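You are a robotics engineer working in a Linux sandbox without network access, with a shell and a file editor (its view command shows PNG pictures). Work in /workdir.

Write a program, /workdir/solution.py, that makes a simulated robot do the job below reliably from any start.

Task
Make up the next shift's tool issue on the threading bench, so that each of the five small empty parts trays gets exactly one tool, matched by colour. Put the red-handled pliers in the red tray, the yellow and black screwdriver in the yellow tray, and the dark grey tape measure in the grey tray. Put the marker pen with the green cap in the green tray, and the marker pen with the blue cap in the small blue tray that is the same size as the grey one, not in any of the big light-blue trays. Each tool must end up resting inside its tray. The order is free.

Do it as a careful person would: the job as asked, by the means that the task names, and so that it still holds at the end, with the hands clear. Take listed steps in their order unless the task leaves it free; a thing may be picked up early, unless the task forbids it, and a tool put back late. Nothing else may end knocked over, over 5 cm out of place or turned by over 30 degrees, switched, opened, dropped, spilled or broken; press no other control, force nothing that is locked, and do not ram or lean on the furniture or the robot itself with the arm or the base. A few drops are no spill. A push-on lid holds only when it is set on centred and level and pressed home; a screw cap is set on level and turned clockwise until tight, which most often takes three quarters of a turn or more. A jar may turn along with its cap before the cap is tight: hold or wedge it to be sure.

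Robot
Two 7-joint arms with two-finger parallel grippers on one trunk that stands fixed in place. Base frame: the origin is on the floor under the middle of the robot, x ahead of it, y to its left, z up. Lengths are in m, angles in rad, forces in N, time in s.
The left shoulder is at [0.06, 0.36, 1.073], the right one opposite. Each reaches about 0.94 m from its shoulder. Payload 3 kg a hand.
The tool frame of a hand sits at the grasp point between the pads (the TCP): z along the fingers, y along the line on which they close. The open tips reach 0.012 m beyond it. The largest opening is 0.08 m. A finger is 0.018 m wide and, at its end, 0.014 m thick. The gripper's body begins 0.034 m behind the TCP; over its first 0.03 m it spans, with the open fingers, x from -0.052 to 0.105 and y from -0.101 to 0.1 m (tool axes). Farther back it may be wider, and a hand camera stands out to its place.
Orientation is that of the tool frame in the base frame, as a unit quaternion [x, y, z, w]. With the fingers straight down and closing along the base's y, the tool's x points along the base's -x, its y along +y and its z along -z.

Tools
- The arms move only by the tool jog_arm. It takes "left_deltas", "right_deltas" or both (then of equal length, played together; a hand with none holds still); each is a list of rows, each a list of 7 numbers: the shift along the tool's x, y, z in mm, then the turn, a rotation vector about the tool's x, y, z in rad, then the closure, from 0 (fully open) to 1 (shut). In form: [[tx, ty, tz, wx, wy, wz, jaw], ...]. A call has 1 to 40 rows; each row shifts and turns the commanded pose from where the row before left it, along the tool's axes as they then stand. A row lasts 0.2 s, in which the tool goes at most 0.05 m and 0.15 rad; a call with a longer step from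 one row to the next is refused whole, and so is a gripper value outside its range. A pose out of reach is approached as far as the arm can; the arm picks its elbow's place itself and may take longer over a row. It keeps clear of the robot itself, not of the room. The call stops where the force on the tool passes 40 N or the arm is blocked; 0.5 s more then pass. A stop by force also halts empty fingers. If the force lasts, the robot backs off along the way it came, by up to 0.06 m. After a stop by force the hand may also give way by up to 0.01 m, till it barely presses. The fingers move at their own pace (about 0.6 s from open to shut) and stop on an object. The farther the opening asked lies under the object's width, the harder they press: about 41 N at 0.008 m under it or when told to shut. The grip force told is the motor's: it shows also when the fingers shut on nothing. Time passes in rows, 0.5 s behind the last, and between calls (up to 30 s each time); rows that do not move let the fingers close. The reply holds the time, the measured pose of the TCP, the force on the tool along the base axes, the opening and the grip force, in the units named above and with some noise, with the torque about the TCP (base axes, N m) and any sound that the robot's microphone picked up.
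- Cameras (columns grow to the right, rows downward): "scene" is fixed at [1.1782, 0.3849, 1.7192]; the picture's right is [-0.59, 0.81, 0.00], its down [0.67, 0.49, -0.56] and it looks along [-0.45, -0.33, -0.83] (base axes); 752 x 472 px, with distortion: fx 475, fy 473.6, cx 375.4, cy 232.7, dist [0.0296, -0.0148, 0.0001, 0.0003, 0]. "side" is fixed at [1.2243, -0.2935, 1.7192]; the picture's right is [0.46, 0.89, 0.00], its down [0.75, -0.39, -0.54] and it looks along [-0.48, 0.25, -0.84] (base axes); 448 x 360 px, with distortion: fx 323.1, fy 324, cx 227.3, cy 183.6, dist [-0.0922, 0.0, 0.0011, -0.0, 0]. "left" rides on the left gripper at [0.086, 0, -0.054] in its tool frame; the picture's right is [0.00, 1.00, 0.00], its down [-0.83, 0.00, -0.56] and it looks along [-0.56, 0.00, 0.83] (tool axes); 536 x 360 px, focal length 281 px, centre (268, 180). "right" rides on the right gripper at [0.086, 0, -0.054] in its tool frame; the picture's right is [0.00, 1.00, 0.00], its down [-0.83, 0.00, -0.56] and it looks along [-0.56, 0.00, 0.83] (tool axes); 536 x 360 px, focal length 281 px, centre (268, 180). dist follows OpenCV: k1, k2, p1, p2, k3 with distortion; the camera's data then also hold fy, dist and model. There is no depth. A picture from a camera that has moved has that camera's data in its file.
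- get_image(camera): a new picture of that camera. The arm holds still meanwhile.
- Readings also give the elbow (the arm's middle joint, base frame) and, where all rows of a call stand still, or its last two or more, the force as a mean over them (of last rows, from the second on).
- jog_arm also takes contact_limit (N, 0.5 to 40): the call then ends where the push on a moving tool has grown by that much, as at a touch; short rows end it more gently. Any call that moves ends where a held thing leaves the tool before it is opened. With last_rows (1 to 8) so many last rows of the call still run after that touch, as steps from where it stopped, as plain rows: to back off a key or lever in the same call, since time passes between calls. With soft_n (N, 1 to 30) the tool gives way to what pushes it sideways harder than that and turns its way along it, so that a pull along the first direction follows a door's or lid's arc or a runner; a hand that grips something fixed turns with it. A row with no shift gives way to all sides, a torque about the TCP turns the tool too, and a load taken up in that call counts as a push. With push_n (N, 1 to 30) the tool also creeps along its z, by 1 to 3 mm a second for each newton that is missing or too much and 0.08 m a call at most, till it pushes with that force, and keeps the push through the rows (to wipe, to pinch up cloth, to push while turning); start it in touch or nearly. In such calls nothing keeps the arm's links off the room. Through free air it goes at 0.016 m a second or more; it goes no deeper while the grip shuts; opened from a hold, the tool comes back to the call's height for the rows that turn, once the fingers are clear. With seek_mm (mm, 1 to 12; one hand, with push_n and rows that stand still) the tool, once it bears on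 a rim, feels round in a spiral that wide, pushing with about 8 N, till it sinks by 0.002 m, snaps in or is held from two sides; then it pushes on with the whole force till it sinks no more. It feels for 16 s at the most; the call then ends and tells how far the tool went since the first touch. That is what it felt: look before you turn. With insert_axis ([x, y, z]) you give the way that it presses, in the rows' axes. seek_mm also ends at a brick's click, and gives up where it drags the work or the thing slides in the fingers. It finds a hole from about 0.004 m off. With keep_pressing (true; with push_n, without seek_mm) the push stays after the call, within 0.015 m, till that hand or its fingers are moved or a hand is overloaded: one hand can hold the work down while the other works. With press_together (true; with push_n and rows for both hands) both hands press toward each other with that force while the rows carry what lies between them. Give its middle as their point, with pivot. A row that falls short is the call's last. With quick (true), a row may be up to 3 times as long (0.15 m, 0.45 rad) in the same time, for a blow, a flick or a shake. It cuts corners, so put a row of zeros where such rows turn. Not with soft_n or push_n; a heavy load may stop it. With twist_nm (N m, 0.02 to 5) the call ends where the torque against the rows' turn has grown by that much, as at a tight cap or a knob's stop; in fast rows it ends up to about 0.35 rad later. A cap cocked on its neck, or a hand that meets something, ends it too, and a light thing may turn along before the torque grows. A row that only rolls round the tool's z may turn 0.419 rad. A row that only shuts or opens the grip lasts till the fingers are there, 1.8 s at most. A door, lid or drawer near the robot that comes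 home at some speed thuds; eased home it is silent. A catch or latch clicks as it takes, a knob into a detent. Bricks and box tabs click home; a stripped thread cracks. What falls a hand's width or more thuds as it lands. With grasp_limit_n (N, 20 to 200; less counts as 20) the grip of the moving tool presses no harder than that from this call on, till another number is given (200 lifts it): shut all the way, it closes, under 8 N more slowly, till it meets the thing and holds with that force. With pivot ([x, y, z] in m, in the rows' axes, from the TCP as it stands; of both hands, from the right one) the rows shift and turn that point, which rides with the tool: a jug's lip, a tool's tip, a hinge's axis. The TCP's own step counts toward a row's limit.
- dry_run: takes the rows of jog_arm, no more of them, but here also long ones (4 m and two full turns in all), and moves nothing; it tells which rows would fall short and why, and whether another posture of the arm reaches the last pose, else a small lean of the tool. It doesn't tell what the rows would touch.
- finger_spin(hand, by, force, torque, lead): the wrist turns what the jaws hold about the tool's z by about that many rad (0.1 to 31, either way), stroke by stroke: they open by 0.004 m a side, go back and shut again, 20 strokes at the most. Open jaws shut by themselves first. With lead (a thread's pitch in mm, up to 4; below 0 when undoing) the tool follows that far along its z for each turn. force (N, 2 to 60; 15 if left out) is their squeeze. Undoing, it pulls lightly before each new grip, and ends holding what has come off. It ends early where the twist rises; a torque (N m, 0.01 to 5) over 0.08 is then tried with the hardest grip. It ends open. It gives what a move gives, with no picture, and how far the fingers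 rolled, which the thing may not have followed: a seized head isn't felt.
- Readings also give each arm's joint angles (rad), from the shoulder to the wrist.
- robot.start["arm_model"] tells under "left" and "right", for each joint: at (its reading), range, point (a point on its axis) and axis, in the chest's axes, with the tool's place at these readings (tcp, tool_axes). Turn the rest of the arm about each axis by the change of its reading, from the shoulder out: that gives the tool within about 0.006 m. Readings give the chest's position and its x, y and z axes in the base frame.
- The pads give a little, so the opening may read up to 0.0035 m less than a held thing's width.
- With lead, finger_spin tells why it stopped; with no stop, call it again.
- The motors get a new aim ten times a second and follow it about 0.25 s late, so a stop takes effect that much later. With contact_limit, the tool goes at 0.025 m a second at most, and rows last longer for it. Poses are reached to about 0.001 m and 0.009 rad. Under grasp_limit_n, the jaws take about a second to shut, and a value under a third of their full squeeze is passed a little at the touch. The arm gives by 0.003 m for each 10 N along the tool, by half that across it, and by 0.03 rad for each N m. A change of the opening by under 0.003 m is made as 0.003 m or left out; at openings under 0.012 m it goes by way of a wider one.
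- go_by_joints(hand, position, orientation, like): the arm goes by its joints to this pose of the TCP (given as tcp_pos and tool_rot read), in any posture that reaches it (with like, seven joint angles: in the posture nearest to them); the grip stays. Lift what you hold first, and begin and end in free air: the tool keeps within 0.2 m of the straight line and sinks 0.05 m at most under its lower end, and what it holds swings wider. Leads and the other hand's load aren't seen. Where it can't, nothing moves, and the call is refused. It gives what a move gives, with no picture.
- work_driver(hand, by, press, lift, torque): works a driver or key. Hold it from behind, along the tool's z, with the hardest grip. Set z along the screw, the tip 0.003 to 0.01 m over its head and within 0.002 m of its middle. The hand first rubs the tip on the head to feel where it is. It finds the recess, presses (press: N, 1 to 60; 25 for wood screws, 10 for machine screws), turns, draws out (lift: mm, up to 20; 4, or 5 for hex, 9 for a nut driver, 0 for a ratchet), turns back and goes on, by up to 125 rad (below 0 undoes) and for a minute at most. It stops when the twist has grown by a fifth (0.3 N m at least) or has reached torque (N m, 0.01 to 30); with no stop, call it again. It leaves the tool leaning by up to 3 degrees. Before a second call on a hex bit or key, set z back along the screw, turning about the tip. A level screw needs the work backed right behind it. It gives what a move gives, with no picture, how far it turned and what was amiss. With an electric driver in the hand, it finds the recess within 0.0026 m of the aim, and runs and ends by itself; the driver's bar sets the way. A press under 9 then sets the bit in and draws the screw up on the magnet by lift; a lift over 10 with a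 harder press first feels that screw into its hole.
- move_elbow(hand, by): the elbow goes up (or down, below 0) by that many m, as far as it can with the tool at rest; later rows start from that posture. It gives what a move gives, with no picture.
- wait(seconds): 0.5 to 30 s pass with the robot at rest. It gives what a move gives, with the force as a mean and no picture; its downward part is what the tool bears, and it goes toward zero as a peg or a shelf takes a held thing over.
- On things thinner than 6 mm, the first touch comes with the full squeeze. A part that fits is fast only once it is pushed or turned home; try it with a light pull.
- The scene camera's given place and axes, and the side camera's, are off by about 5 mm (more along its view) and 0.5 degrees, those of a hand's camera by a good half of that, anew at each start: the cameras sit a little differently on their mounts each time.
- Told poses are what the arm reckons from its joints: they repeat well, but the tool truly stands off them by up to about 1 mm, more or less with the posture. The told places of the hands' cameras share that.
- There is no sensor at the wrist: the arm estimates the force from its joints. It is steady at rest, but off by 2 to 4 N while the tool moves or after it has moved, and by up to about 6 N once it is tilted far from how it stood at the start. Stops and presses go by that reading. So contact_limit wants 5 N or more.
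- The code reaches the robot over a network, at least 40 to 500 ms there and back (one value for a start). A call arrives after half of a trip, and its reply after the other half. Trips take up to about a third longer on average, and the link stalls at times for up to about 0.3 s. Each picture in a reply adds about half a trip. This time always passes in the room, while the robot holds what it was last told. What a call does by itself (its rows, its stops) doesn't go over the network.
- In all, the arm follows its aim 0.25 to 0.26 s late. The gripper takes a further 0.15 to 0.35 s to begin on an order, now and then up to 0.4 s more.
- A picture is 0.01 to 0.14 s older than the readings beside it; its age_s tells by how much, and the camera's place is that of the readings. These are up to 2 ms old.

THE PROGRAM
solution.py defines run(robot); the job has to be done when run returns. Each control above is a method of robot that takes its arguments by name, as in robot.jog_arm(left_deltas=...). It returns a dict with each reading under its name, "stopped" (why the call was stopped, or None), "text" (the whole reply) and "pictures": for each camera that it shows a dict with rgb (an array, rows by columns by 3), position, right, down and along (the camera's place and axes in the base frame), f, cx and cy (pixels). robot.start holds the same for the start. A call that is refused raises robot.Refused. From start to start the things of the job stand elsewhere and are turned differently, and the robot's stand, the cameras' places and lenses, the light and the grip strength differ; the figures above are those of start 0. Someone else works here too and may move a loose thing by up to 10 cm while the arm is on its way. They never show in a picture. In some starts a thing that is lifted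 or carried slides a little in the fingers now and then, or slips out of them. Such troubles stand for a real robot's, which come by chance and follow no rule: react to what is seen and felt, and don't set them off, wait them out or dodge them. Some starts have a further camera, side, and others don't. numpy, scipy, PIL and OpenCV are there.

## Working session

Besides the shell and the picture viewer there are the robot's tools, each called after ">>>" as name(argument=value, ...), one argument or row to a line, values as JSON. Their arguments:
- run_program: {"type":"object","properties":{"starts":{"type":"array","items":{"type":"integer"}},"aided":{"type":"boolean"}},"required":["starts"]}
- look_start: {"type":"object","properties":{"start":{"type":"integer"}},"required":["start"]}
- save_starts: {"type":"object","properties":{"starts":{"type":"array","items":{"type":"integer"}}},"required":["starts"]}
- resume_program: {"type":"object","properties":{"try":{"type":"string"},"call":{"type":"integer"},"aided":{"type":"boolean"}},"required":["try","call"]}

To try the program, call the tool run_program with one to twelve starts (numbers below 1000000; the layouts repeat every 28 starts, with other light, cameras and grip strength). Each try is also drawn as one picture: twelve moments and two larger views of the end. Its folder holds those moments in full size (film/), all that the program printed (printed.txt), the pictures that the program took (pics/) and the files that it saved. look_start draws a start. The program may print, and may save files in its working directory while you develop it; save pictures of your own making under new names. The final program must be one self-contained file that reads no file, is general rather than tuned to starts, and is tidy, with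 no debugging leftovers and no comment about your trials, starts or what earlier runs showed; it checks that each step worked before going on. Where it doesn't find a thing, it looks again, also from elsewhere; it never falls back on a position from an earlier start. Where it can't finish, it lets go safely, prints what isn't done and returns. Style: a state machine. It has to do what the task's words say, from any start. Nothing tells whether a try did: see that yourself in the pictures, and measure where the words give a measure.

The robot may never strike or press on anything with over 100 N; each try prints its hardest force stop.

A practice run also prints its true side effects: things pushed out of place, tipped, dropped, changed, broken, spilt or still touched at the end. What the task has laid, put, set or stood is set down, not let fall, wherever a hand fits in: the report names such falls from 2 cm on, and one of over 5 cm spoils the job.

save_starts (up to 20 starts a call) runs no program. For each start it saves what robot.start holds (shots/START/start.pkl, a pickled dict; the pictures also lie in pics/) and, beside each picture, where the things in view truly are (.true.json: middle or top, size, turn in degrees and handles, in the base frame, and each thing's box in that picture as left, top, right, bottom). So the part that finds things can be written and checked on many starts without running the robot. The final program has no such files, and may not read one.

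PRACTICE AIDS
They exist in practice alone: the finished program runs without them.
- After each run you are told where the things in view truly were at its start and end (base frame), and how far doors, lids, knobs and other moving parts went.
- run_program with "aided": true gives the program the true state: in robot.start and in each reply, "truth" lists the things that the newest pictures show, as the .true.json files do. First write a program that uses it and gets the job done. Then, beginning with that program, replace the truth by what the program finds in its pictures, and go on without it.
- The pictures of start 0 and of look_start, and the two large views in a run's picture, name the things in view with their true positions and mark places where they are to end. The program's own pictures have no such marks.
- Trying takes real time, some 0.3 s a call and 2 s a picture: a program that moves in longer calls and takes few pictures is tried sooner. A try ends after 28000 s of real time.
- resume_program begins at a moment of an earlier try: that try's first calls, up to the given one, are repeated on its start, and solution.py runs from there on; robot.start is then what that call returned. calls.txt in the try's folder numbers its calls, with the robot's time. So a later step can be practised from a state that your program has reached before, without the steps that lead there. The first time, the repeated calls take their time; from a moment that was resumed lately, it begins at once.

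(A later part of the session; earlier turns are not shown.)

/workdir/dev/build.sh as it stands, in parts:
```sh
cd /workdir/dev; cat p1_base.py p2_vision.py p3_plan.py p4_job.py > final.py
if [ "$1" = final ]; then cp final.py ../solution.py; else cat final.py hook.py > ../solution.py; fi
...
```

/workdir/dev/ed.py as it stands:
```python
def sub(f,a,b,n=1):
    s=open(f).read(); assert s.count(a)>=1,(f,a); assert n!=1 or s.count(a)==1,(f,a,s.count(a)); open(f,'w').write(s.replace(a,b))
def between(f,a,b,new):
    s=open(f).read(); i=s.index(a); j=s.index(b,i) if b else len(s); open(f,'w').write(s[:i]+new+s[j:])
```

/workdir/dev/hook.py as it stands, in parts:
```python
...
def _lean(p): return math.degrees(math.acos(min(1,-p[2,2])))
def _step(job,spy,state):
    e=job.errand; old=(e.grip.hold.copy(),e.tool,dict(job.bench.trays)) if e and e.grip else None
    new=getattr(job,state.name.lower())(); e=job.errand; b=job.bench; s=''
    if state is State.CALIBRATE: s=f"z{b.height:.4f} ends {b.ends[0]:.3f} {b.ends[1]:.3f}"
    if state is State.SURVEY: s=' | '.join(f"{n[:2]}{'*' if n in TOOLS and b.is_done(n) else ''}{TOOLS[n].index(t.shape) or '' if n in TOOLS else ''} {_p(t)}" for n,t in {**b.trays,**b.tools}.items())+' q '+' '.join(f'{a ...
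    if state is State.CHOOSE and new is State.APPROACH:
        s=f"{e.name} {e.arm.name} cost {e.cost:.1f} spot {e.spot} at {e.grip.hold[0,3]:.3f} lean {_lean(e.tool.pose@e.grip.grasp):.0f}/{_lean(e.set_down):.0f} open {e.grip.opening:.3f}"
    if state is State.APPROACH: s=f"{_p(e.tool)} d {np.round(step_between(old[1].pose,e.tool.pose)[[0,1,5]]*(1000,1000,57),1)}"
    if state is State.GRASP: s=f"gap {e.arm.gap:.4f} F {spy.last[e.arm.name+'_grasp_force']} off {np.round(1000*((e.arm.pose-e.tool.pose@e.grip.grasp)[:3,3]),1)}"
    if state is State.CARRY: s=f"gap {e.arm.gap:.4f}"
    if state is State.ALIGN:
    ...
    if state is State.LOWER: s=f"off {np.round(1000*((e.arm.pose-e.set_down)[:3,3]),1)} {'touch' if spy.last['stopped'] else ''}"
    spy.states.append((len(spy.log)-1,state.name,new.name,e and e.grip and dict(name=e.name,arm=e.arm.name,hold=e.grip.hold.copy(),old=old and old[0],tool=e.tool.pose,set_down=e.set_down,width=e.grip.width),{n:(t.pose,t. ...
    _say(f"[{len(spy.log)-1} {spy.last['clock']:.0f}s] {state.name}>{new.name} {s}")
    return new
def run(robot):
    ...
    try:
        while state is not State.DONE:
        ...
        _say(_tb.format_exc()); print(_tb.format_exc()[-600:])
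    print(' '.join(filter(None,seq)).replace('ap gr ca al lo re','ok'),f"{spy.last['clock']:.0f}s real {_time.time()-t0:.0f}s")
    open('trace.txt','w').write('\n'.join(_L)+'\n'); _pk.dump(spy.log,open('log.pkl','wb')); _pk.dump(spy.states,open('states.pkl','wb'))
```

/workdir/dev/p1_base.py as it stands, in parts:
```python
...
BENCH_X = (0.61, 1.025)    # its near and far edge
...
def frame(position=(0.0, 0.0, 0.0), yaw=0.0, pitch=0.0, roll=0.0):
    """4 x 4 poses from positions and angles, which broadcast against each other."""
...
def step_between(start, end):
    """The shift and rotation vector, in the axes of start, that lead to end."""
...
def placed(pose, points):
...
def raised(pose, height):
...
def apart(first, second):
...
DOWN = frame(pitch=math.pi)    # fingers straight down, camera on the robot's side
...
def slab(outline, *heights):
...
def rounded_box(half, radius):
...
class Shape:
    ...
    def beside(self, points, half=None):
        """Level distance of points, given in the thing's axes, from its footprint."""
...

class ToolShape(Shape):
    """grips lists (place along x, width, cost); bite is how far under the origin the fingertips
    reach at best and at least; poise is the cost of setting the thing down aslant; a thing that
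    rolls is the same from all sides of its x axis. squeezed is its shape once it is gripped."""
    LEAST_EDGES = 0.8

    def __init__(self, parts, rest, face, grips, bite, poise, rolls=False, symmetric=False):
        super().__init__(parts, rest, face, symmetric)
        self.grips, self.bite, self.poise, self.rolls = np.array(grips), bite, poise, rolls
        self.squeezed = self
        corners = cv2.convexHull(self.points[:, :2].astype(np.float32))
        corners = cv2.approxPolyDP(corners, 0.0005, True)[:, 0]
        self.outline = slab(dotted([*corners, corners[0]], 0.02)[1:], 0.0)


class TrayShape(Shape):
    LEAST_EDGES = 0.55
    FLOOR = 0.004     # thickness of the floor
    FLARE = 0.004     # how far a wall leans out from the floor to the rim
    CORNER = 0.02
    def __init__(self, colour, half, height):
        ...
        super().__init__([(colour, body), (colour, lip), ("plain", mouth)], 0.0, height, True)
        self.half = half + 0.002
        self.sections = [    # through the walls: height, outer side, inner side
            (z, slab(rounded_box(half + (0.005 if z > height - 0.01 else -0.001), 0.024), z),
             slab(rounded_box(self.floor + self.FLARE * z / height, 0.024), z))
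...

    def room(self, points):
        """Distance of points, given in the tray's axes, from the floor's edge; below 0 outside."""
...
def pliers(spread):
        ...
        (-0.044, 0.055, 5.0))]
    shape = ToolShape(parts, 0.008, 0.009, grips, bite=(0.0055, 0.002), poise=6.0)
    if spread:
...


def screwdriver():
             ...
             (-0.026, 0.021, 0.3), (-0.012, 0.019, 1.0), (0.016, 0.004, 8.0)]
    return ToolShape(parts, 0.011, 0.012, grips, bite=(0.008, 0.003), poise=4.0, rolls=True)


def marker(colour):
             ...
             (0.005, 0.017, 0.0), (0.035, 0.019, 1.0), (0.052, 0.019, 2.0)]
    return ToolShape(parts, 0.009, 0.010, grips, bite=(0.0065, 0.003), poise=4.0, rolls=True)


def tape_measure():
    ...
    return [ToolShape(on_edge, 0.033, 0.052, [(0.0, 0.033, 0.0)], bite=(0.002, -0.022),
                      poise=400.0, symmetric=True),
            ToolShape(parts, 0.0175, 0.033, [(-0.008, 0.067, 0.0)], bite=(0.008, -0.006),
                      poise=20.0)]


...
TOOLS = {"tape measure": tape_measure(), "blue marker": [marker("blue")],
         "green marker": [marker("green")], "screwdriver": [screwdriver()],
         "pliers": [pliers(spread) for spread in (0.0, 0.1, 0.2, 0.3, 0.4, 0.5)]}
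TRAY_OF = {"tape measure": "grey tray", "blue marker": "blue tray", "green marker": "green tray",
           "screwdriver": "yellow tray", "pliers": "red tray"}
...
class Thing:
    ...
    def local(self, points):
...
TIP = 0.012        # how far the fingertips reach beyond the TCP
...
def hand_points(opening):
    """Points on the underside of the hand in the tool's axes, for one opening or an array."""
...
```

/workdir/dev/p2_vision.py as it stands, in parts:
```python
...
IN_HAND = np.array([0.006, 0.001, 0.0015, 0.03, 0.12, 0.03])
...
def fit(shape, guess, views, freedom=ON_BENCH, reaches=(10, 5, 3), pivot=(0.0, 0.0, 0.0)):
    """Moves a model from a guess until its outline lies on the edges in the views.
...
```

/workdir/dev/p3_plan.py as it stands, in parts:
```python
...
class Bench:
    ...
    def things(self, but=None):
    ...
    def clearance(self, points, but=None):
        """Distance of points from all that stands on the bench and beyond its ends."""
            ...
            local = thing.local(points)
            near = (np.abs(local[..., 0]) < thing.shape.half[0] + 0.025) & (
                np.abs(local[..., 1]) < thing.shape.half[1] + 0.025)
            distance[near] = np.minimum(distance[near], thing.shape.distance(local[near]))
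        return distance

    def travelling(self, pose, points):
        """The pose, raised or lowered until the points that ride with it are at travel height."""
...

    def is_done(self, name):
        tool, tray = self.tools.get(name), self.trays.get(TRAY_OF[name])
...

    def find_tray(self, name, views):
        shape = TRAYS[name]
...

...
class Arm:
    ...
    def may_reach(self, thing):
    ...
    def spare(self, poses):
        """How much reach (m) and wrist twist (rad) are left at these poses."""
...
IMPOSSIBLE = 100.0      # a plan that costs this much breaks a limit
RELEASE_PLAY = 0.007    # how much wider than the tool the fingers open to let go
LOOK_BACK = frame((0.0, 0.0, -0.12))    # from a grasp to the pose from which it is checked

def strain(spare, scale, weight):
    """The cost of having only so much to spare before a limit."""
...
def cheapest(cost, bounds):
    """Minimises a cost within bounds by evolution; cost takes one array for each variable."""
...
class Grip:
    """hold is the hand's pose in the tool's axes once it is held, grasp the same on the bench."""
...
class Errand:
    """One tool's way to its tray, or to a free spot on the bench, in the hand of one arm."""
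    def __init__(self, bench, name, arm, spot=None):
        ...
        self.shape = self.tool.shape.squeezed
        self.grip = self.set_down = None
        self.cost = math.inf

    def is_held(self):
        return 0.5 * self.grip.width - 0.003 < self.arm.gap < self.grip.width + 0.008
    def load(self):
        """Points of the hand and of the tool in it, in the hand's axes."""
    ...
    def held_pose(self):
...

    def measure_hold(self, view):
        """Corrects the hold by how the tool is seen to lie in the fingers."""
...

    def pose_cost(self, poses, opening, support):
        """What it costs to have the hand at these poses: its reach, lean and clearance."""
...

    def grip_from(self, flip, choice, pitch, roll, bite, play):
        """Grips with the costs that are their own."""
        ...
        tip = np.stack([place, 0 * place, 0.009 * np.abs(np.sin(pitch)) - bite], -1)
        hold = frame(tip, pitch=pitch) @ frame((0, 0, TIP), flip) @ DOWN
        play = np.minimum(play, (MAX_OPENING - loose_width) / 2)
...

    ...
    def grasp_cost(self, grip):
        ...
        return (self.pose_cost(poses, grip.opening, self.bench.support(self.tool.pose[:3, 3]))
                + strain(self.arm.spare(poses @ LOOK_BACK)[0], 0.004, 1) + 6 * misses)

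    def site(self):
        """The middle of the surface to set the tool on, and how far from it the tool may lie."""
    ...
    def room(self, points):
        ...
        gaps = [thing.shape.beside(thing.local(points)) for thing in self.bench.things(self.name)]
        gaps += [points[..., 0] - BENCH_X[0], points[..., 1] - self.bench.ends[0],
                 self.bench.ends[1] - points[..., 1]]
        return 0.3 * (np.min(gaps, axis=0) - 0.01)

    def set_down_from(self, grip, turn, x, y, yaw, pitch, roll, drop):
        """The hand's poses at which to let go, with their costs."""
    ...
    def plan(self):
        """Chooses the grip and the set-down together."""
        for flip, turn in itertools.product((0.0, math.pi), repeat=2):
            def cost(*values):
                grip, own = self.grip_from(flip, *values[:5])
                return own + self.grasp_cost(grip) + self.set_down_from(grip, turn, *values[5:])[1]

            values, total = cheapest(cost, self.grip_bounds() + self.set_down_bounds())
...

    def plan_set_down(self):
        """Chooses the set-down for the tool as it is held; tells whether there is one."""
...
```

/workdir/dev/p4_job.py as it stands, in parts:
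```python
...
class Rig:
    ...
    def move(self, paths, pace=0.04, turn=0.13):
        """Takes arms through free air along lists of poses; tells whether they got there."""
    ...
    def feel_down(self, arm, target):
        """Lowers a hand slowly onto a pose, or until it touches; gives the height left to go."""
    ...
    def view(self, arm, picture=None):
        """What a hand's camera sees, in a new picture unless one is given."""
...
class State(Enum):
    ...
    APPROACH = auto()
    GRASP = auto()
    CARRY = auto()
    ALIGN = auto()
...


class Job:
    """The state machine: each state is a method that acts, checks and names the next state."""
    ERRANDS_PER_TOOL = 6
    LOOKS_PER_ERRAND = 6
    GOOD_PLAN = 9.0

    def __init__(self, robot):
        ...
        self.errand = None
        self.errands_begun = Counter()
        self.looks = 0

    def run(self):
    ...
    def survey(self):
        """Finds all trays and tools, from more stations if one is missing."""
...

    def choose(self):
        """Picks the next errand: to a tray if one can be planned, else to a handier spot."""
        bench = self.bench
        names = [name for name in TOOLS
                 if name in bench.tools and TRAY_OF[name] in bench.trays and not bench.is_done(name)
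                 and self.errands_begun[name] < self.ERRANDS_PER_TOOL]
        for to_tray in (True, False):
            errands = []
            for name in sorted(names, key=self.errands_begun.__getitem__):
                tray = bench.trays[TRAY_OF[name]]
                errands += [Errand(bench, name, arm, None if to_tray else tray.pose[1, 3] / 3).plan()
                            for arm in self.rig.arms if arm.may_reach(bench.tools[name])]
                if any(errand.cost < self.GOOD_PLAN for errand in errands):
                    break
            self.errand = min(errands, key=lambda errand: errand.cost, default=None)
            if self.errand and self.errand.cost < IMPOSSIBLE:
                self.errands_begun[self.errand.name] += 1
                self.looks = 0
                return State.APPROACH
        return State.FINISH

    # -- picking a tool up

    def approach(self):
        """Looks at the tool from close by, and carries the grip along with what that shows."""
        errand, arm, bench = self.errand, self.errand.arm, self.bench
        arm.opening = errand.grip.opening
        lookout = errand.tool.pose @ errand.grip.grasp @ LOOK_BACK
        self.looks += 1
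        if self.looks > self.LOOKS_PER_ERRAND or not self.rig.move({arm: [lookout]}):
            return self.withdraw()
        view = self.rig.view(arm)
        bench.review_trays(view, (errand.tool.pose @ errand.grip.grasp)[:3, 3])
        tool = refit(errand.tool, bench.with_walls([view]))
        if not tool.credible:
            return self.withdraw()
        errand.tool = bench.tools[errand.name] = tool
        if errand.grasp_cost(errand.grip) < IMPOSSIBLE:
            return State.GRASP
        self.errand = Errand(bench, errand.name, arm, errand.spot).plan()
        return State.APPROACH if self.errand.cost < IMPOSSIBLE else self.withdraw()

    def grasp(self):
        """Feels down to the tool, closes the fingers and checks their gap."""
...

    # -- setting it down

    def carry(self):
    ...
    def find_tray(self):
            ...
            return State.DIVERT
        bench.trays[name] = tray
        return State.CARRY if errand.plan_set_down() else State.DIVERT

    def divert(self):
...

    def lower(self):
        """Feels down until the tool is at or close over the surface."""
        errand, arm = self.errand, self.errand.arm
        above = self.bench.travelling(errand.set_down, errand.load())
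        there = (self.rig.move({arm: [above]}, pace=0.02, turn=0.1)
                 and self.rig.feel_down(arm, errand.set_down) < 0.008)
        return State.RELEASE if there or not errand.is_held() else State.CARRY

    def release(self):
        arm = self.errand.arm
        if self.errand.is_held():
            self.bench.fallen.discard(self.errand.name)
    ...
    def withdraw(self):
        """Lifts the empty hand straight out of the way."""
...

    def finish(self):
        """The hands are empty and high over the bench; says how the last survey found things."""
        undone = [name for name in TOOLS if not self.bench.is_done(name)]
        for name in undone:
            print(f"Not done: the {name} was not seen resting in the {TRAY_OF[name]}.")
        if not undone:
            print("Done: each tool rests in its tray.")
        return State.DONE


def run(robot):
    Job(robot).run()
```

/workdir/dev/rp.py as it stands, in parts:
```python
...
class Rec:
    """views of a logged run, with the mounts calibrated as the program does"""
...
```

```bash
cd /workdir/dev && python - <<'E'
from ed import *
f='p1_base.py'
between(f,'class ToolShape(Shape):','        corners = cv2.convexHull(self.points','''class ToolShape(Shape):
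    """A tool, with the ways to handle it.

    grips: (place along x, width, cost) of where the fingers may close on it.
    turns: (angle, cost) of how the hand may be turned to it; at 0 the camera is over its -x end.
    bite: how far under its origin the fingertips reach at best and at least.
    poise: the cost of setting it down aslant.
    crown: the x and z of the spot by which it is dragged.
    rolls: whether it is the same from all sides of its x axis.
    squeezed: its shape once it is gripped.
    """
    LEAST_EDGES = 0.8

    def __init__(self, parts, rest, face, grips, bite, poise, crown,
                 turns=((0.0, 0.0), (math.pi, 0.0)), rolls=False, symmetric=False):
        super().__init__(parts, rest, face, symmetric)
        self.grips, self.turns, self.bite, self.poise = np.array(grips), turns, bite, poise
        self.crown, self.rolls, self.squeezed = np.array([[crown[0], 0.0, crown[1]]]), rolls, self
''')
sub(f,'''    shape = ToolShape(parts, 0.008, 0.009, grips, bite=(0.0055, 0.002), poise=6.0)''','''    shape = ToolShape(parts, 0.008, 0.009, grips, bite=(0.0055, 0.002), poise=6.0,
                      crown=(0.041, 0.005), turns=((0.0, 4.0), (math.pi, 0.0)))''')
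sub(f,'''bite=(0.008, 0.003), poise=4.0, rolls=True)''','''bite=(0.008, 0.003), poise=4.0,
                     crown=(-0.045, 0.011), rolls=True)''')
sub(f,'''bite=(0.0065, 0.003), poise=4.0, rolls=True)''','''bite=(0.0065, 0.003), poise=4.0,
                     crown=(0.0, 0.008), rolls=True)''')
sub(f,'''                      poise=400.0, symmetric=True),
            ToolShape(parts, 0.0175, 0.033, [(-0.008, 0.067, 0.0)], bite=(0.008, -0.006),
                      poise=20.0)]''','''                      poise=400.0, crown=(0.0, 0.0335), symmetric=True),
            ToolShape(parts, 0.0175, 0.033, [(0.0, 0.067, 0.0)], bite=(0.008, -0.006), poise=20.0,
                      crown=(0.0, 0.017), turns=[(i * math.pi / 2, i % 2) for i in range(4)])]''')
f='p3_plan.py'
sub(f,'''            near = (np.abs(local[..., 0]) < thing.shape.half[0] + 0.025) & (
                np.abs(local[..., 1]) < thing.shape.half[1] + 0.025)
''','''            near = ((np.abs(local[..., 0]) < thing.shape.half[0] + 0.03)
                    & (np.abs(local[..., 1]) < thing.shape.half[1] + 0.03))
''')
between(f,'    def is_done(self','    def find_tray','''    def short_of_edges(self, points):
        """How far points keep inside the bench's edges."""
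        x, y = points[..., 0], points[..., 1]
        return np.min([x - BENCH_X[0], BENCH_X[1] - x, y - self.ends[0], self.ends[1] - y], axis=0)

    def rests_in_tray(self, name):
        """Whether a tool was seen on the floor of its own tray."""
        if name not in self.tools or TRAY_OF[name] not in self.trays:
            return False
        tool, tray = self.tools[name], self.trays[TRAY_OF[name]]
        outline = tray.local(tool.outline())
        return (tray.shape.room(outline).min() > -0.008
                and outline[:, 2].max() < TrayShape.FLOOR + tool.shape.rest + 0.015)

    def is_done(self, name):
        return self.rests_in_tray(name) and name not in self.fallen

''')
sub(f,'''        self.grip = self.set_down = None
        self.cost = math.inf
''','''        self.grip = self.set_down = None
        self.cost = math.inf
        self.bias = np.eye(4)     # from the held tool to where its fit to a picture lies
''')
between(f,'    def measure_hold(self','    def pose_cost','''    def fit_in_hand(self, view, slides):
        """The best fit of the tool in the fingers, where it may have slid or drooped."""
        pivot, pose = self.grip.hold[:3, 3], self.held_pose() @ self.bias
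        moves = [(slide, 0.0) for slide in slides] + [(0.0, 0.15), (0.0, -0.15)]
        fits = [fit(self.shape, pose @ frame(pivot + (slide, 0, 0), pitch=droop) @ frame(-pivot),
                    [view], IN_HAND, (16, 8, 4, 3), pivot) for slide, droop in moves]
        return max(fits, key=lambda tool: tool.merit - 3 * apart(tool.pose, pose))

    def note_hold(self, view):
        """Learns how the tool looks when just gripped; a large offset means that it was moved."""
        tool = self.fit_in_hand(view, (0.0, 0.01, -0.01, 0.025, -0.025, 0.04, -0.04))
        if tool.credible and apart(tool.pose, self.held_pose()) < 0.014:
            self.bias = np.linalg.inv(self.held_pose()) @ tool.pose
        elif tool.merit > TRUSTED:
            self.grip.hold = np.linalg.inv(tool.pose) @ self.arm.pose

    def measure_hold(self, view):
        """Corrects the hold by how far the tool has moved in the fingers."""
        tool = self.fit_in_hand(view, (0.0, 0.01, -0.01))
        if tool.merit > TRUSTED:
            self.grip.hold = self.bias @ np.linalg.inv(tool.pose) @ self.arm.pose

    def way_up(self):
        """Poses up to travel height; near the bench's edge they first lead inward, low down."""
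        bench, middle = self.bench, self.held_pose()[:2, 3]
        low, high = np.transpose([BENCH_X, bench.ends])
        inward = np.clip(middle, low + 0.1, high - 0.1) - middle
        poses = frame(np.outer(np.linspace(0, 1, 9), (*inward, 0))) @ raised(self.arm.pose, 0.012)
        free = ((bench.clearance(placed(poses, self.load()), self.name).min(-1) > 0.015)
                & (self.arm.spare(poses)[0] > 0.005))
        last = poses[max(np.cumprod(free).sum() - 1, 0)]
        return [poses[0], last, bench.travelling(last, self.load())]

    def fall(self):
        """How far the tool would fall if it were let go now."""
        return self.held_pose()[2, 3] - self.shape.rest - self.site()[0][2, 3]

''')
sub(f,'''        hold = frame(tip, pitch=pitch) @ frame((0, 0, TIP), flip) @ DOWN''','''        hold = frame(tip, flip, pitch) @ frame((0, 0, TIP)) @ DOWN''')
sub(f,'''        gaps += [points[..., 0] - BENCH_X[0], points[..., 1] - self.bench.ends[0],
                 self.bench.ends[1] - points[..., 1]]
        return 0.3 * (np.min(gaps, axis=0) - 0.01)''','''        return 0.3 * (np.min([*gaps, self.bench.short_of_edges(points)], axis=0) - 0.01)''')
sub(f,'''        for flip, turn in itertools.product((0.0, math.pi), repeat=2):
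            def cost(*values):
                grip, own = self.grip_from(flip, *values[:5])
                return own + self.grasp_cost(grip) + self.set_down_from(grip, turn, *values[5:])[1]
''','''        for (flip, flip_cost), turn in itertools.product(self.shape.turns, (0.0, math.pi)):
            def cost(*values):
                grip, grip_cost = self.grip_from(flip, *values[:5])
                return (flip_cost + grip_cost + self.grasp_cost(grip)
                        + self.set_down_from(grip, turn, *values[5:])[1])
''')
sub(f,'+ 6 * misses)','+ 10 * misses)')
sub(f,'''LOOK_BACK = frame''','''TRUSTED = 1.5           # the merit from which a fit in the fingers is believed
LOOK_BACK = frame''')
open(f,'a').write('''

class Drag(Errand):
    """A stroke of the shut fingertips on top of a tool that is too hemmed in to be gripped."""
    TIPS = np.array([0.007, 0.012])     # the part of their ends that may bear on it

    def __init__(self, bench, name, arm, spot=None):
        super().__init__(bench, name, arm, spot)
        self.stroke = None

    def crowding(self, shift):
        """The cost of how close the tool would lie to other things after a shift."""
        outline = self.tool.outline() + shift[..., None, :]
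        gaps = np.minimum(self.bench.clearance(outline, self.name), 0.03)
        return (100 * np.exp(-gaps / 0.01).mean(-1)
                + strain(self.bench.short_of_edges(outline).min(-1), 0.01, 10))

    def stroke_from(self, yaw, pitch, roll, x, y, shift_x, shift_y):
        """The hand's pose on the tool and its stroke, which is longer where the tool rolls."""
        tool, bearing = self.tool, np.stack([x, y], -1)
        hand = (frame(placed(tool.pose, tool.shape.crown)[0], 0.0, pitch, roll) @ frame(yaw=yaw)
                @ DOWN @ frame(np.stack([-x, -y, 0 * x - TIP], -1)))
        shift, across = np.stack([shift_x, shift_y, 0 * x], -1), tool.pose[:3, 1] * (1, 1, 0)
        rolled = np.multiply.outer(shift @ across, across) * tool.shape.rolls
        bearing = bearing - (rolled[..., None, :] @ hand[..., :3, :2])[..., 0, :]
        grip = Grip(None, np.linalg.inv(tool.pose) @ hand, 0.0, 0.0)
        cost = (self.grasp_cost(grip) + 10 * (pitch ** 2 + roll ** 2)
                + self.pose_cost(frame(shift + rolled) @ hand, 0.0, self.bench.height)
                + strain((self.TIPS - np.abs(bearing)).min(-1), 0.002, 2)
                + 60 * np.linalg.norm(shift, axis=-1) + self.crowding(shift))
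        return grip, shift + rolled, cost

    def plan(self):
        """Chooses the stroke; one that gains no room counts as impossible."""
        reaches = (2 * math.pi, 0.5, 0.5, *self.TIPS, 0.035, 0.035)
        values, total = cheapest(lambda *values: self.stroke_from(*values)[2],
                                 [(-reach, reach) for reach in reaches])
        self.grip, self.stroke, _ = self.stroke_from(*values)
        before, after = self.crowding(np.zeros(3)), self.crowding(np.r_[values[5:], 0.0])
        self.cost = total - after if after < before - 2 else math.inf
        return self
''')
f='p4_job.py'
sub(f,'''    GRASP = auto()
    CARRY''','''    DRAG = auto()
    GRASP = auto()
    LIFT = auto()
    CARRY''')
sub(f,'''    ERRANDS_PER_TOOL = 6
    LOOKS_PER_ERRAND = 6
    GOOD_PLAN = 9.0
''','''    ERRANDS_PER_TOOL = 10
    LOOKS_PER_ERRAND = 6
    GOOD_PLAN = 9.0      # an errand this cheap is taken without planning the other tools
    DETOUR = 35.0        # what it costs to move a tool first, for a better grip afterwards
''')
sub(f,'''        self.errands_begun = Counter()
''','''        self.errands_begun, self.detours = Counter(), Counter()
''')
between(f,'    def choose(self','    # -- picking a tool up','''    def choose(self):
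        """Picks the next errand: straight to a tray, or else one that makes a tool handier."""
        bench = self.bench
        names = [name for name in sorted(TOOLS, key=self.errands_begun.__getitem__)
                 if name in bench.tools and TRAY_OF[name] in bench.trays and not bench.is_done(name)
                 and self.errands_begun[name] < self.ERRANDS_PER_TOOL]
        pairs = [(name, arm) for name in names for arm in self.rig.arms
                 if arm.may_reach(bench.tools[name])]
        errands = []
        for name, arm in pairs:
            if not any(errand.cost < self.GOOD_PLAN and errand.name != name for errand in errands):
                errands.append(Errand(bench, name, arm).plan())
        if all(errand.cost > self.DETOUR for errand in errands):
            for name, arm in pairs:
                spot = bench.trays[TRAY_OF[name]].pose[1, 3] / 3
                errands += [kind(bench, name, arm, spot).plan() for kind in (Errand, Drag)]
        self.errand = min((errand for errand in errands if errand.cost < IMPOSSIBLE),
                          key=self.rank, default=None)
        if not self.errand:
            return State.FINISH
        self.errands_begun[self.errand.name] += 1
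        self.detours[self.errand.name] += self.errand.spot is not None
        self.looks = 0
        return State.APPROACH

    def rank(self, errand):
        detour = self.DETOUR + 10 * self.detours[errand.name]
        return errand.cost + detour * (errand.spot is not None)

''')
sub(f,'''            return State.GRASP
        self.errand = Errand(bench, errand.name, arm, errand.spot).plan()
        return State.APPROACH if self.errand.cost < IMPOSSIBLE else self.withdraw()
''','''            return State.DRAG if isinstance(errand, Drag) else State.GRASP
        self.errand = type(errand)(bench, errand.name, arm, errand.spot).plan()
        return State.APPROACH if self.errand.cost < IMPOSSIBLE else self.withdraw()

    def drag(self):
        """Feels for the tool's top and draws it along; the next survey shows how far it went."""
        errand, arm = self.errand, self.errand.arm
        target = errand.tool.pose @ errand.grip.grasp
        if self.rig.move({arm: [self.bench.travelling(target, hand_points(0.0))]}):
            if 0.001 < self.rig.feel_down(arm, raised(target, -0.008)) < 0.02:
                pressed = raised(arm.pose, -0.002)
                self.rig.move({arm: [pressed, frame(errand.stroke) @ pressed]}, pace=0.003)
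        return self.withdraw()
''')
sub(f,'''                self.rig.view(arm)
                self.bench.fallen.add(errand.name)
                self.looks = 0
                return State.CARRY
''','''                errand.note_hold(self.rig.view(arm))
                return State.LIFT
''')
sub(f,'''    # -- setting it down
''','''    def lift(self):
        """Takes the tool up; it counts as fallen until the fingers have let it go themselves."""
        errand = self.errand
        self.bench.fallen.add(errand.name)
        self.rig.move({errand.arm: errand.way_up()}, pace=0.015)
        self.looks = 0
        return State.CARRY if errand.is_held() else State.RELEASE

    # -- setting it down
''')
sub(f,'''        bench.trays[name] = tray
        return State.CARRY if errand.plan_set_down() else State.DIVERT
''','''        known = bench.trays[name]
        unmoved = np.abs(known.shape.beside(known.local(tray.outline()))).max() < 0.015
        bench.trays[name] = known if unmoved else tray
        if not errand.plan_set_down():
            return State.DIVERT
        return State.LOWER if unmoved else State.CARRY
''')
between(f,'    def lower(self','    def release(self','''    def lower(self):
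        """Feels down until the tool is at or close over the surface; looks again if it is not."""
        errand, arm = self.errand, self.errand.arm
        above = self.bench.travelling(errand.set_down, errand.load())
        if self.rig.move({arm: [above]}, pace=0.02, turn=0.1):
            short = self.rig.feel_down(arm, errand.set_down)
            if short < 0.008 or (self.looks > 1 and errand.fall() < 0.03):
                return State.RELEASE
        return State.CARRY if errand.is_held() else State.RELEASE

''')
between(f,'    def finish(self','def run(robot)','''    def finish(self):
        """The hands are empty and high over the bench; says how the last survey found things."""
        for name, tray in TRAY_OF.items():
            if not self.bench.rests_in_tray(name):
                print(f"Not done: {name} not seen resting in the {tray}.")
            elif not self.bench.is_done(name):
                print(f"Not done properly: {name} fell into the {tray} and could not be retaken.")
        if all(map(self.bench.is_done, TOOLS)):
            print("Done: each tool rests in its tray.")
        return State.DONE


''')
sub('p1_base.py','''        self.half = half + 0.002
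''','''        self.half = half + 0.002
        self.outline = slab(rounded_box(self.half, self.CORNER), 0.0)
''')
sub('hook.py','''s=f"{e.name} {e.arm.name} cost {e.cost:.1f} spot {e.spot} at {e.grip.hold[0,3]:.3f} lean {_lean(e.tool.pose@e.grip.grasp):.0f}/{_lean(e.set_down):.0f} open {e.grip.opening:.3f}"''','''s=f"{e.name} {e.arm.name} cost {e.cost:.1f} spot {e.spot} at {e.grip.grasp[0,3]:.3f} lean {_lean(e.tool.pose@e.grip.grasp):.0f}/"+(f"{_lean(e.set_down):.0f} open {e.grip.opening:.3f}" if type(e) is Errand else f" DRAG {np.round(e.stroke*1000)}")''')
sub('hook.py','old=(e.grip.hold.copy(),','old=(copy.copy(e.grip.hold),')
sub('hook.py','hold=e.grip.hold.copy()','hold=copy.copy(e.grip.hold)')
sub('hook.py','''off {np.round(1000*((e.arm.pose-e.tool.pose@e.grip.grasp)[:3,3]),1)}"''','''off {np.round(1000*((e.arm.pose-e.tool.pose@e.grip.grasp)[:3,3]),1)} bias {np.round(step_between(np.eye(4),e.bias)[[0,2,4]]*(1000,1000,57),1)} moved {1000*apart(old[0],e.grip.hold):.0f}"''')
sub('hook.py',"replace('ap gr ca al lo re','ok')","replace('ap gr li ca al lo re','ok')")
E
sh build.sh; cat > d7.py <<'E'
from rp import *
for a in sys.argv[1:]:
    d,c,n=a.split(':'); R=Rec(d); b,vs=R.survey(int(c),int(n)); b.ends=(-.57,.68)
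    for name,t in b.tools.items():
        if b.is_done(name) and not os.environ.get('ALL'): continue
        for arm in R.arms.values():
            if not arm.may_reach(t): continue
            t0=time.time(); e=Errand(b,name,arm).plan(); r=Errand(b,name,arm,.1).plan(); g=Drag(b,name,arm).plan()
            print(a,name,arm.name,f'direct {e.cost:.0f} relay {r.cost:.0f} drag {g.cost:.0f}',np.round(g.stroke*1000),f'lean {math.degrees(math.acos(-(t.pose@g.grip.grasp)[2,2])):.0f} crowd {g.crowding(np.zeros(3)):.0f} {time.time()-t0:.1f}s')
E
ALL=1 python d7.py 014_start5:204:4 014_start101:188:4
```

```text
1463 final.py
014_start5:204:4 blue marker left direct 132 relay 124 drag 7 [-34.  21.  -0.] lean 18 crowd 28 1.7s
014_start5:204:4 pliers right direct 13 relay 9 drag inf [3. 6. 0.] lean 15 crowd 18 1.8s
014_start5:204:4 green marker left direct 14 relay 11 drag inf [-0. -1.  0.] lean 20 crowd 9 1.9s
014_start5:204:4 green marker right direct 141 relay 133 drag inf [-27.   6.  -0.] lean 34 crowd 9 1.9s
014_start5:204:4 tape measure left direct 1 relay 1 drag inf [-0. -0.  0.] lean 9 crowd 5 2.0s
014_start5:204:4 screwdriver left direct 196 relay 179 drag inf [-11.  13.  -0.] lean 36 crowd 8 1.9s
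014_start5:204:4 screwdriver right direct 4 relay 4 drag inf [ 1.  1. -0.] lean 11 crowd 8 1.9s
014_start101:188:4 blue marker left direct 135 relay 131 drag inf [-13.  10.   0.] lean 21 crowd 8 1.7s
014_start101:188:4 pliers right direct 13 relay 7 drag inf [3. 1. 0.] lean 27 crowd 19 1.8s
014_start101:188:4 green marker left direct 52 relay 22 drag inf [-37.   6.  -0.] lean 24 crowd 7 1.9s
014_start101:188:4 green marker right direct 327 relay 318 drag inf [-42. -33.  -0.] lean 32 crowd 7 2.0s
014_start101:188:4 screwdriver right direct 12 relay 10 drag inf [3. 0. 0.] lean 26 crowd 10 2.1s
```

```bash
cd /workdir; ls; ls dev; wc -l dev/p*.py dev/hook.py; cat dev/build.sh; cat dev/p1_base.py
```

```text
dev
pics
runs
shots
solution.py
start0
v
build.sh
cal_test.py
col.py
d1.py
d2.py
d3.py
d4.py
d5.py
d6.py
d7.py
dbg.py
e1.py
e2.py
e3.py
e4.py
e5.py
e6.py
e7.py
ed.py
env.py
final.py
hook.py
lib0.py
meas.py
mont.py
p1_base.py
p2_vision.py
p3_plan.py
p4_job.py
rp.py
t_hand.py
t_hold.py
t_hold2.py
t_lay.py
t_plan.py
t_vis.py
  314 dev/p1_base.py
  381 dev/p2_vision.py
  421 dev/p3_plan.py
  347 dev/p4_job.py
   47 dev/hook.py
 1510 total
cd /workdir/dev; cat p1_base.py p2_vision.py p3_plan.py p4_job.py > final.py
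if [ "$1" = final ]; then cp final.py ../solution.py; else cat final.py hook.py > ../solution.py; fi
python -c "import ast;ast.parse(open('../solution.py').read())" && wc -l final.py
"""Lays five hand tools into the parts trays of their colours.

The hand cameras are first calibrated on the texture of the bench. Trays and tools are then
found by matching simple solid models to the pictures. For each tool a grip and a set-down are
planned together, against the arm's reach and a height map of the bench, and carried out with a
fresh look before each descent. The state machine is the class Job at the end of the file.
"""
import copy
import itertools
import math
from collections import Counter
from dataclasses import dataclass
from enum import Enum, auto

import cv2
import numpy as np
from scipy.optimize import least_squares
from scipy.spatial.transform import Rotation

BENCH_HEIGHT = 0.75        # first guess; the calibration measures it
BENCH_X = (0.61, 1.025)    # its near and far edge
AREA_X = (0.56, 1.06)      # the part of the room that is searched
AREA_Y = (-0.74, 0.74)


# ---------------------------------------------------------------- rigid motions

def frame(position=(0.0, 0.0, 0.0), yaw=0.0, pitch=0.0, roll=0.0):
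    """4 x 4 poses from positions and angles, which broadcast against each other."""
    values = np.stack(np.broadcast_arrays(*np.moveaxis(np.asarray(position, float), -1, 0),
                                          yaw, pitch, roll), -1)
    poses = np.zeros(values.shape[:-1] + (4, 4))
    turns = Rotation.from_euler("ZYX", values[..., 3:].reshape(-1, 3)).as_matrix()
    poses[..., :3, :3] = turns.reshape(values.shape[:-1] + (3, 3))
    poses[..., :3, 3] = values[..., :3]
    poses[..., 3, 3] = 1.0
    return poses


def motion(step):
    """The pose of a shift and a rotation vector, given as six numbers."""
    pose = frame(step[:3])
    pose[:3, :3] = Rotation.from_rotvec(step[3:6]).as_matrix()
    return pose


def step_between(start, end):
    """The shift and rotation vector, in the axes of start, that lead to end."""
    change = np.linalg.inv(start) @ end
    return np.r_[change[:3, 3], Rotation.from_matrix(change[:3, :3]).as_rotvec()]


def placed(pose, points):
    return points @ np.swapaxes(pose[..., :3, :3], -1, -2) + pose[..., None, :3, 3]


def raised(pose, height):
    result = pose.copy()
    result[..., 2, 3] += height
    return result


def heading(pose):
    return np.arctan2(pose[..., 1, 0], pose[..., 0, 0])


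def apart(first, second):
    return np.linalg.norm(first[..., :3, 3] - second[..., :3, 3], axis=-1)


def wrapped(angle):
    return (angle + math.pi) % (2 * math.pi) - math.pi


def ramp(value, zero, one):
    return np.clip((value - zero) / (one - zero), 0, 1)


def corner_distance(first, second):
    """Signed distance from a corner, given the signed distances from its two faces."""
    return (np.hypot(np.maximum(first, 0), np.maximum(second, 0))
            + np.minimum(np.maximum(first, second), 0))


def lattice(xs, ys, zs):
    return np.stack(np.meshgrid(xs, ys, zs, indexing="ij"), -1)


DOWN = frame(pitch=math.pi)    # fingers straight down, camera on the robot's side


# ---------------------------------------------------------------- models of the things

def rod(*stations, height=None):
    """Corner points of a round bar through (x, y, radius) stations."""
    angles = np.linspace(0, 2 * math.pi, 16, endpoint=False)
    return np.array([(x, y + r * math.cos(a), (height or r) * math.sin(a))
                     for x, y, r in stations for a in angles])


def slab(outline, *heights):
    return np.array([(x, y, z) for x, y in outline for z in heights])


def dotted(corners, spacing):
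    """Points along the line through these corners, at most this far apart."""
    corners = np.asarray(corners, float)
    legs = [np.linspace(start, end, math.ceil(np.linalg.norm(end - start) / spacing), False)
            for start, end in zip(corners, corners[1:])]
    return np.vstack([*legs, corners[-1]])


def arc(radius, start=0.0, end=2 * math.pi, count=24):
    angles = np.linspace(start, end, count)
    return radius * np.c_[np.cos(angles), np.sin(angles)]


def rounded_box(half, radius):
    signs = ((1, 1), (-1, 1), (-1, -1), (1, -1))
    return np.vstack([(np.asarray(half) - radius) * sign
                      + arc(radius, i * math.pi / 2, (i + 1) * math.pi / 2, 5)
                      for i, sign in enumerate(signs)])


class Shape:
    """A thing as convex parts, each a material and its corner points; x runs along the thing.

    rest is the height of the origin over the support, face that of the surface seen from above.
    """
    CORNER = 0.0      # radius of the footprint's corners

    def __init__(self, parts, rest, face, symmetric):
        self.parts, self.rest, self.face, self.symmetric = parts, rest, face, symmetric
        self.points = np.vstack([points for _, points in parts])
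        self.half = np.abs(self.points[:, :2]).max(0)
        self.top = self.points[:, 2].max()

    def beside(self, points, half=None):
        """Level distance of points, given in the thing's axes, from its footprint."""
        beyond = np.abs(points[..., :2]) - (self.half if half is None else half) + self.CORNER
        return corner_distance(beyond[..., 0], beyond[..., 1]) - self.CORNER

    def distance(self, points):
        return corner_distance(self.beside(points), points[..., 2] - self.top)


class ToolShape(Shape):
    """A tool, with the ways to handle it.

    grips: (place along x, width, cost) of where the fingers may close on it.
    turns: (angle, cost) of how the hand may be turned to it; at 0 the camera is over its -x end.
    bite: how far under its origin the fingertips reach at best and at least.
    poise: the cost of setting it down aslant.
    crown: the x and z of the spot by which it is dragged.
    rolls: whether it is the same from all sides of its x axis.
    squeezed: its shape once it is gripped.
    """
    LEAST_EDGES = 0.8

    def __init__(self, parts, rest, face, grips, bite, poise, crown,
                 turns=((0.0, 0.0), (math.pi, 0.0)), rolls=False, symmetric=False):
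        super().__init__(parts, rest, face, symmetric)
        self.grips, self.turns, self.bite, self.poise = np.array(grips), turns, bite, poise
        self.crown, self.rolls, self.squeezed = np.array([[crown[0], 0.0, crown[1]]]), rolls, self
        corners = cv2.convexHull(self.points[:, :2].astype(np.float32))
        corners = cv2.approxPolyDP(corners, 0.0005, True)[:, 0]
        self.outline = slab(dotted([*corners, corners[0]], 0.02)[1:], 0.0)


class TrayShape(Shape):
    LEAST_EDGES = 0.55
    FLOOR = 0.004     # thickness of the floor
    FLARE = 0.004     # how far a wall leans out from the floor to the rim
    CORNER = 0.02

    def __init__(self, colour, half, height):
        half = np.array(half)
        self.floor = half - 0.008
        mouth = slab(rounded_box(self.floor + self.FLARE, 0.024), height)
        lip = slab(rounded_box(half + 0.005, 0.024), height - 0.009, height)
        body = np.vstack([slab(rounded_box(half - 0.004, 0.022), 0.0),
                          slab(rounded_box(half, 0.022), height - 0.009)])
        super().__init__([(colour, body), (colour, lip), ("plain", mouth)], 0.0, height, True)
        self.half = half + 0.002
        self.outline = slab(rounded_box(self.half, self.CORNER), 0.0)
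        self.sections = [    # through the walls: height, outer side, inner side
            (z, slab(rounded_box(half + (0.005 if z > height - 0.01 else -0.001), 0.024), z),
             slab(rounded_box(self.floor + self.FLARE * z / height, 0.024), z))
            for z in np.arange(height, 0.006, -0.003)]

    def room(self, points):
        """Distance of points, given in the tray's axes, from the floor's edge; below 0 outside."""
        return -self.beside(points, self.floor)

    def distance(self, points):
        """Distance of points from the walls."""
        inside = self.room(points) + self.FLARE * ramp(points[..., 2], 0, self.top)
        return corner_distance(np.maximum(inside, self.beside(points)), points[..., 2] - self.top)


def pliers(spread):
    """The pliers with their halves turned apart by this angle."""
    jaw = slab([(0.032, 0.0), (0.032, 0.009), (0.037, 0.012), (0.071, 0.012), (0.0865, 0.006),
                (0.0865, 0.0)], -0.005, 0.005) * (1, -1, 1)
    line = [(-0.0865, 0.0205, 0.0055), (-0.055, 0.0215, 0.0065), (-0.025, 0.0195, 0.0066),
            (0.0, 0.0155, 0.0068), (0.0145, 0.0125, 0.0078)]
    half = [("red", rod(*line[i:i + 2])) for i in range(len(line) - 1)]
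    half += [("steel", jaw), ("steel", rod((0.0145, 0.012, 0.0053), (0.034, 0.005, 0.0053)))]
    swing = frame((0.043, 0, 0), -spread / 2) @ frame((-0.043, 0, 0))
    parts = [(material, placed(swing, points) * (1, side, 1))
             for material, points in half for side in (1, -1)]
    grips = [(place, width + (0.052 - place) * spread, cost) for place, width, cost in (
        (0.01, 0.048, 0.0), (0.002, 0.049, 0.0), (-0.008, 0.051, 0.7), (-0.018, 0.053, 2.5),
        (-0.044, 0.055, 5.0))]
    shape = ToolShape(parts, 0.008, 0.009, grips, bite=(0.0055, 0.002), poise=6.0,
                      crown=(0.041, 0.005), turns=((0.0, 4.0), (math.pi, 0.0)))
    if spread:
        shape.squeezed = pliers(0.0)
    return shape


def screwdriver():
    parts = [("yellow", rod((-0.0715, 0, 0.006), (-0.066, 0, 0.0112), (-0.057, 0, 0.0115))),
             ("dark", rod((-0.057, 0, 0.0115), (-0.035, 0, 0.011), (-0.016, 0, 0.0092))),
             ("yellow", rod((-0.016, 0, 0.0092), (-0.002, 0, 0.0095), (0.002, 0, 0.007))),
             ("plain", rod((0.002, 0, 0.002), (0.066, 0, 0.002), (0.0715, 0, 0.001)))]
    grips = [(-0.058, 0.023, 1.0), (-0.048, 0.023, 0.3), (-0.038, 0.022, 0.0),
             (-0.026, 0.021, 0.3), (-0.012, 0.019, 1.0), (0.016, 0.004, 8.0)]
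    return ToolShape(parts, 0.011, 0.012, grips, bite=(0.008, 0.003), poise=4.0,
                     crown=(-0.045, 0.011), rolls=True)


def marker(colour):
    parts = [(colour, rod((-0.0675, 0, 0.0075), (-0.0595, 0, 0.008))),
             ("white", rod((-0.0595, 0, 0.0082), (0.0185, 0, 0.0082))),
             (colour, rod((0.0205, 0, 0.0092), (0.064, 0, 0.0088), (0.0675, 0, 0.007)))]
    grips = [(-0.052, 0.017, 1.6), (-0.04, 0.017, 0.8), (-0.025, 0.017, 0.3), (-0.01, 0.017, 0.0),
             (0.005, 0.017, 0.0), (0.035, 0.019, 1.0), (0.052, 0.019, 2.0)]
    return ToolShape(parts, 0.009, 0.010, grips, bite=(0.0065, 0.003), poise=4.0,
                     crown=(0.0, 0.008), rolls=True)


def tape_measure():
    """The tape measure standing on its flat edge, and lying on its side."""
    arch = np.vstack([arc(0.0335, -math.pi / 2, math.pi / 2, 16),
                      [(-0.029, 0.0335), (-0.033, 0.029), (-0.033, -0.029), (-0.029, -0.0335)]])
    parts = [("brown", slab(arch, -0.016, 0.016))]
    parts += [("disc", slab(arc(0.0265), side * 0.016, side * 0.0185)) for side in (1, -1)]
    on_edge = [(material, points[:, [1, 2, 0]]) for material, points in parts]
    return [ToolShape(on_edge, 0.033, 0.052, [(0.0, 0.033, 0.0)], bite=(0.002, -0.022),
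                      poise=400.0, crown=(0.0, 0.0335), symmetric=True),
            ToolShape(parts, 0.0175, 0.033, [(0.0, 0.067, 0.0)], bite=(0.008, -0.006), poise=20.0,
                      crown=(0.0, 0.017), turns=[(i * math.pi / 2, i % 2) for i in range(4)])]


TRAYS = {"red tray": TrayShape("red", (0.095, 0.06), 0.04),
         "yellow tray": TrayShape("yellow", (0.095, 0.06), 0.04),
         "green tray": TrayShape("green", (0.095, 0.07), 0.05),
         "grey tray": TrayShape("grey", (0.095, 0.07), 0.05),
         "blue tray": TrayShape("blue", (0.095, 0.07), 0.05)}
TOOLS = {"tape measure": tape_measure(), "blue marker": [marker("blue")],
         "green marker": [marker("green")], "screwdriver": [screwdriver()],
         "pliers": [pliers(spread) for spread in (0.0, 0.1, 0.2, 0.3, 0.4, 0.5)]}
TRAY_OF = {"tape measure": "grey tray", "blue marker": "blue tray", "green marker": "green tray",
           "screwdriver": "yellow tray", "pliers": "red tray"}


@dataclass
class Thing:
    """A model at a pose, with how well its colours and edges agree with the pictures (0 to 1)."""
    shape: Shape
    pose: np.ndarray
    colour: float = 0.0
    edges: float = 0.0

    @property
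    def merit(self):
        return self.colour + self.edges

    @property
    def credible(self):
        return self.colour > 0.35 and self.edges > self.shape.LEAST_EDGES and self.merit > 1.3

    def local(self, points):
        return (points - self.pose[:3, 3]) @ self.pose[:3, :3]

    def outline(self):
        return placed(self.pose, self.shape.outline)


# ---------------------------------------------------------------- the gripper's solid

MAX_OPENING = 0.08
TIP = 0.012        # how far the fingertips reach beyond the TCP
FINGER = np.array([(x, y, z) for x in (-0.0095, 0.0, 0.0095) for y, z in dotted([
    (0.0, -0.005), (0.0, TIP), (0.014, TIP), (0.014, -0.005), (0.0205, -0.015), (0.025, -0.025),
    (0.0265, -0.034)], 0.006)] + [(x, 0.0, -0.034) for x in (-0.0095, 0.0095)])
PALM = np.vstack([
    slab(dotted([(-0.02, 0.1), (0.02, 0.1), (0.02, -0.1), (-0.02, -0.1), (-0.02, 0.1)], 0.006),
         -0.0345),
    slab(dotted([(-0.052, -0.1), (-0.052, 0.1)], 0.007), -0.045),
    slab(dotted([(0.035, 0.025), (0.105, 0.025), (0.105, -0.025), (0.035, -0.025)], 0.007), -0.05)])


def finger_points(opening, side):
    return (FINGER + np.multiply.outer(opening, [[0.0, 0.5, 0.0]])) * (1, side, 1)


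def hand_points(opening):
    """Points on the underside of the hand in the tool's axes, for one opening or an array."""
    palm = np.broadcast_to(PALM, np.shape(opening) + PALM.shape)
    return np.concatenate([finger_points(opening, 1), finger_points(opening, -1), palm], -2)
```

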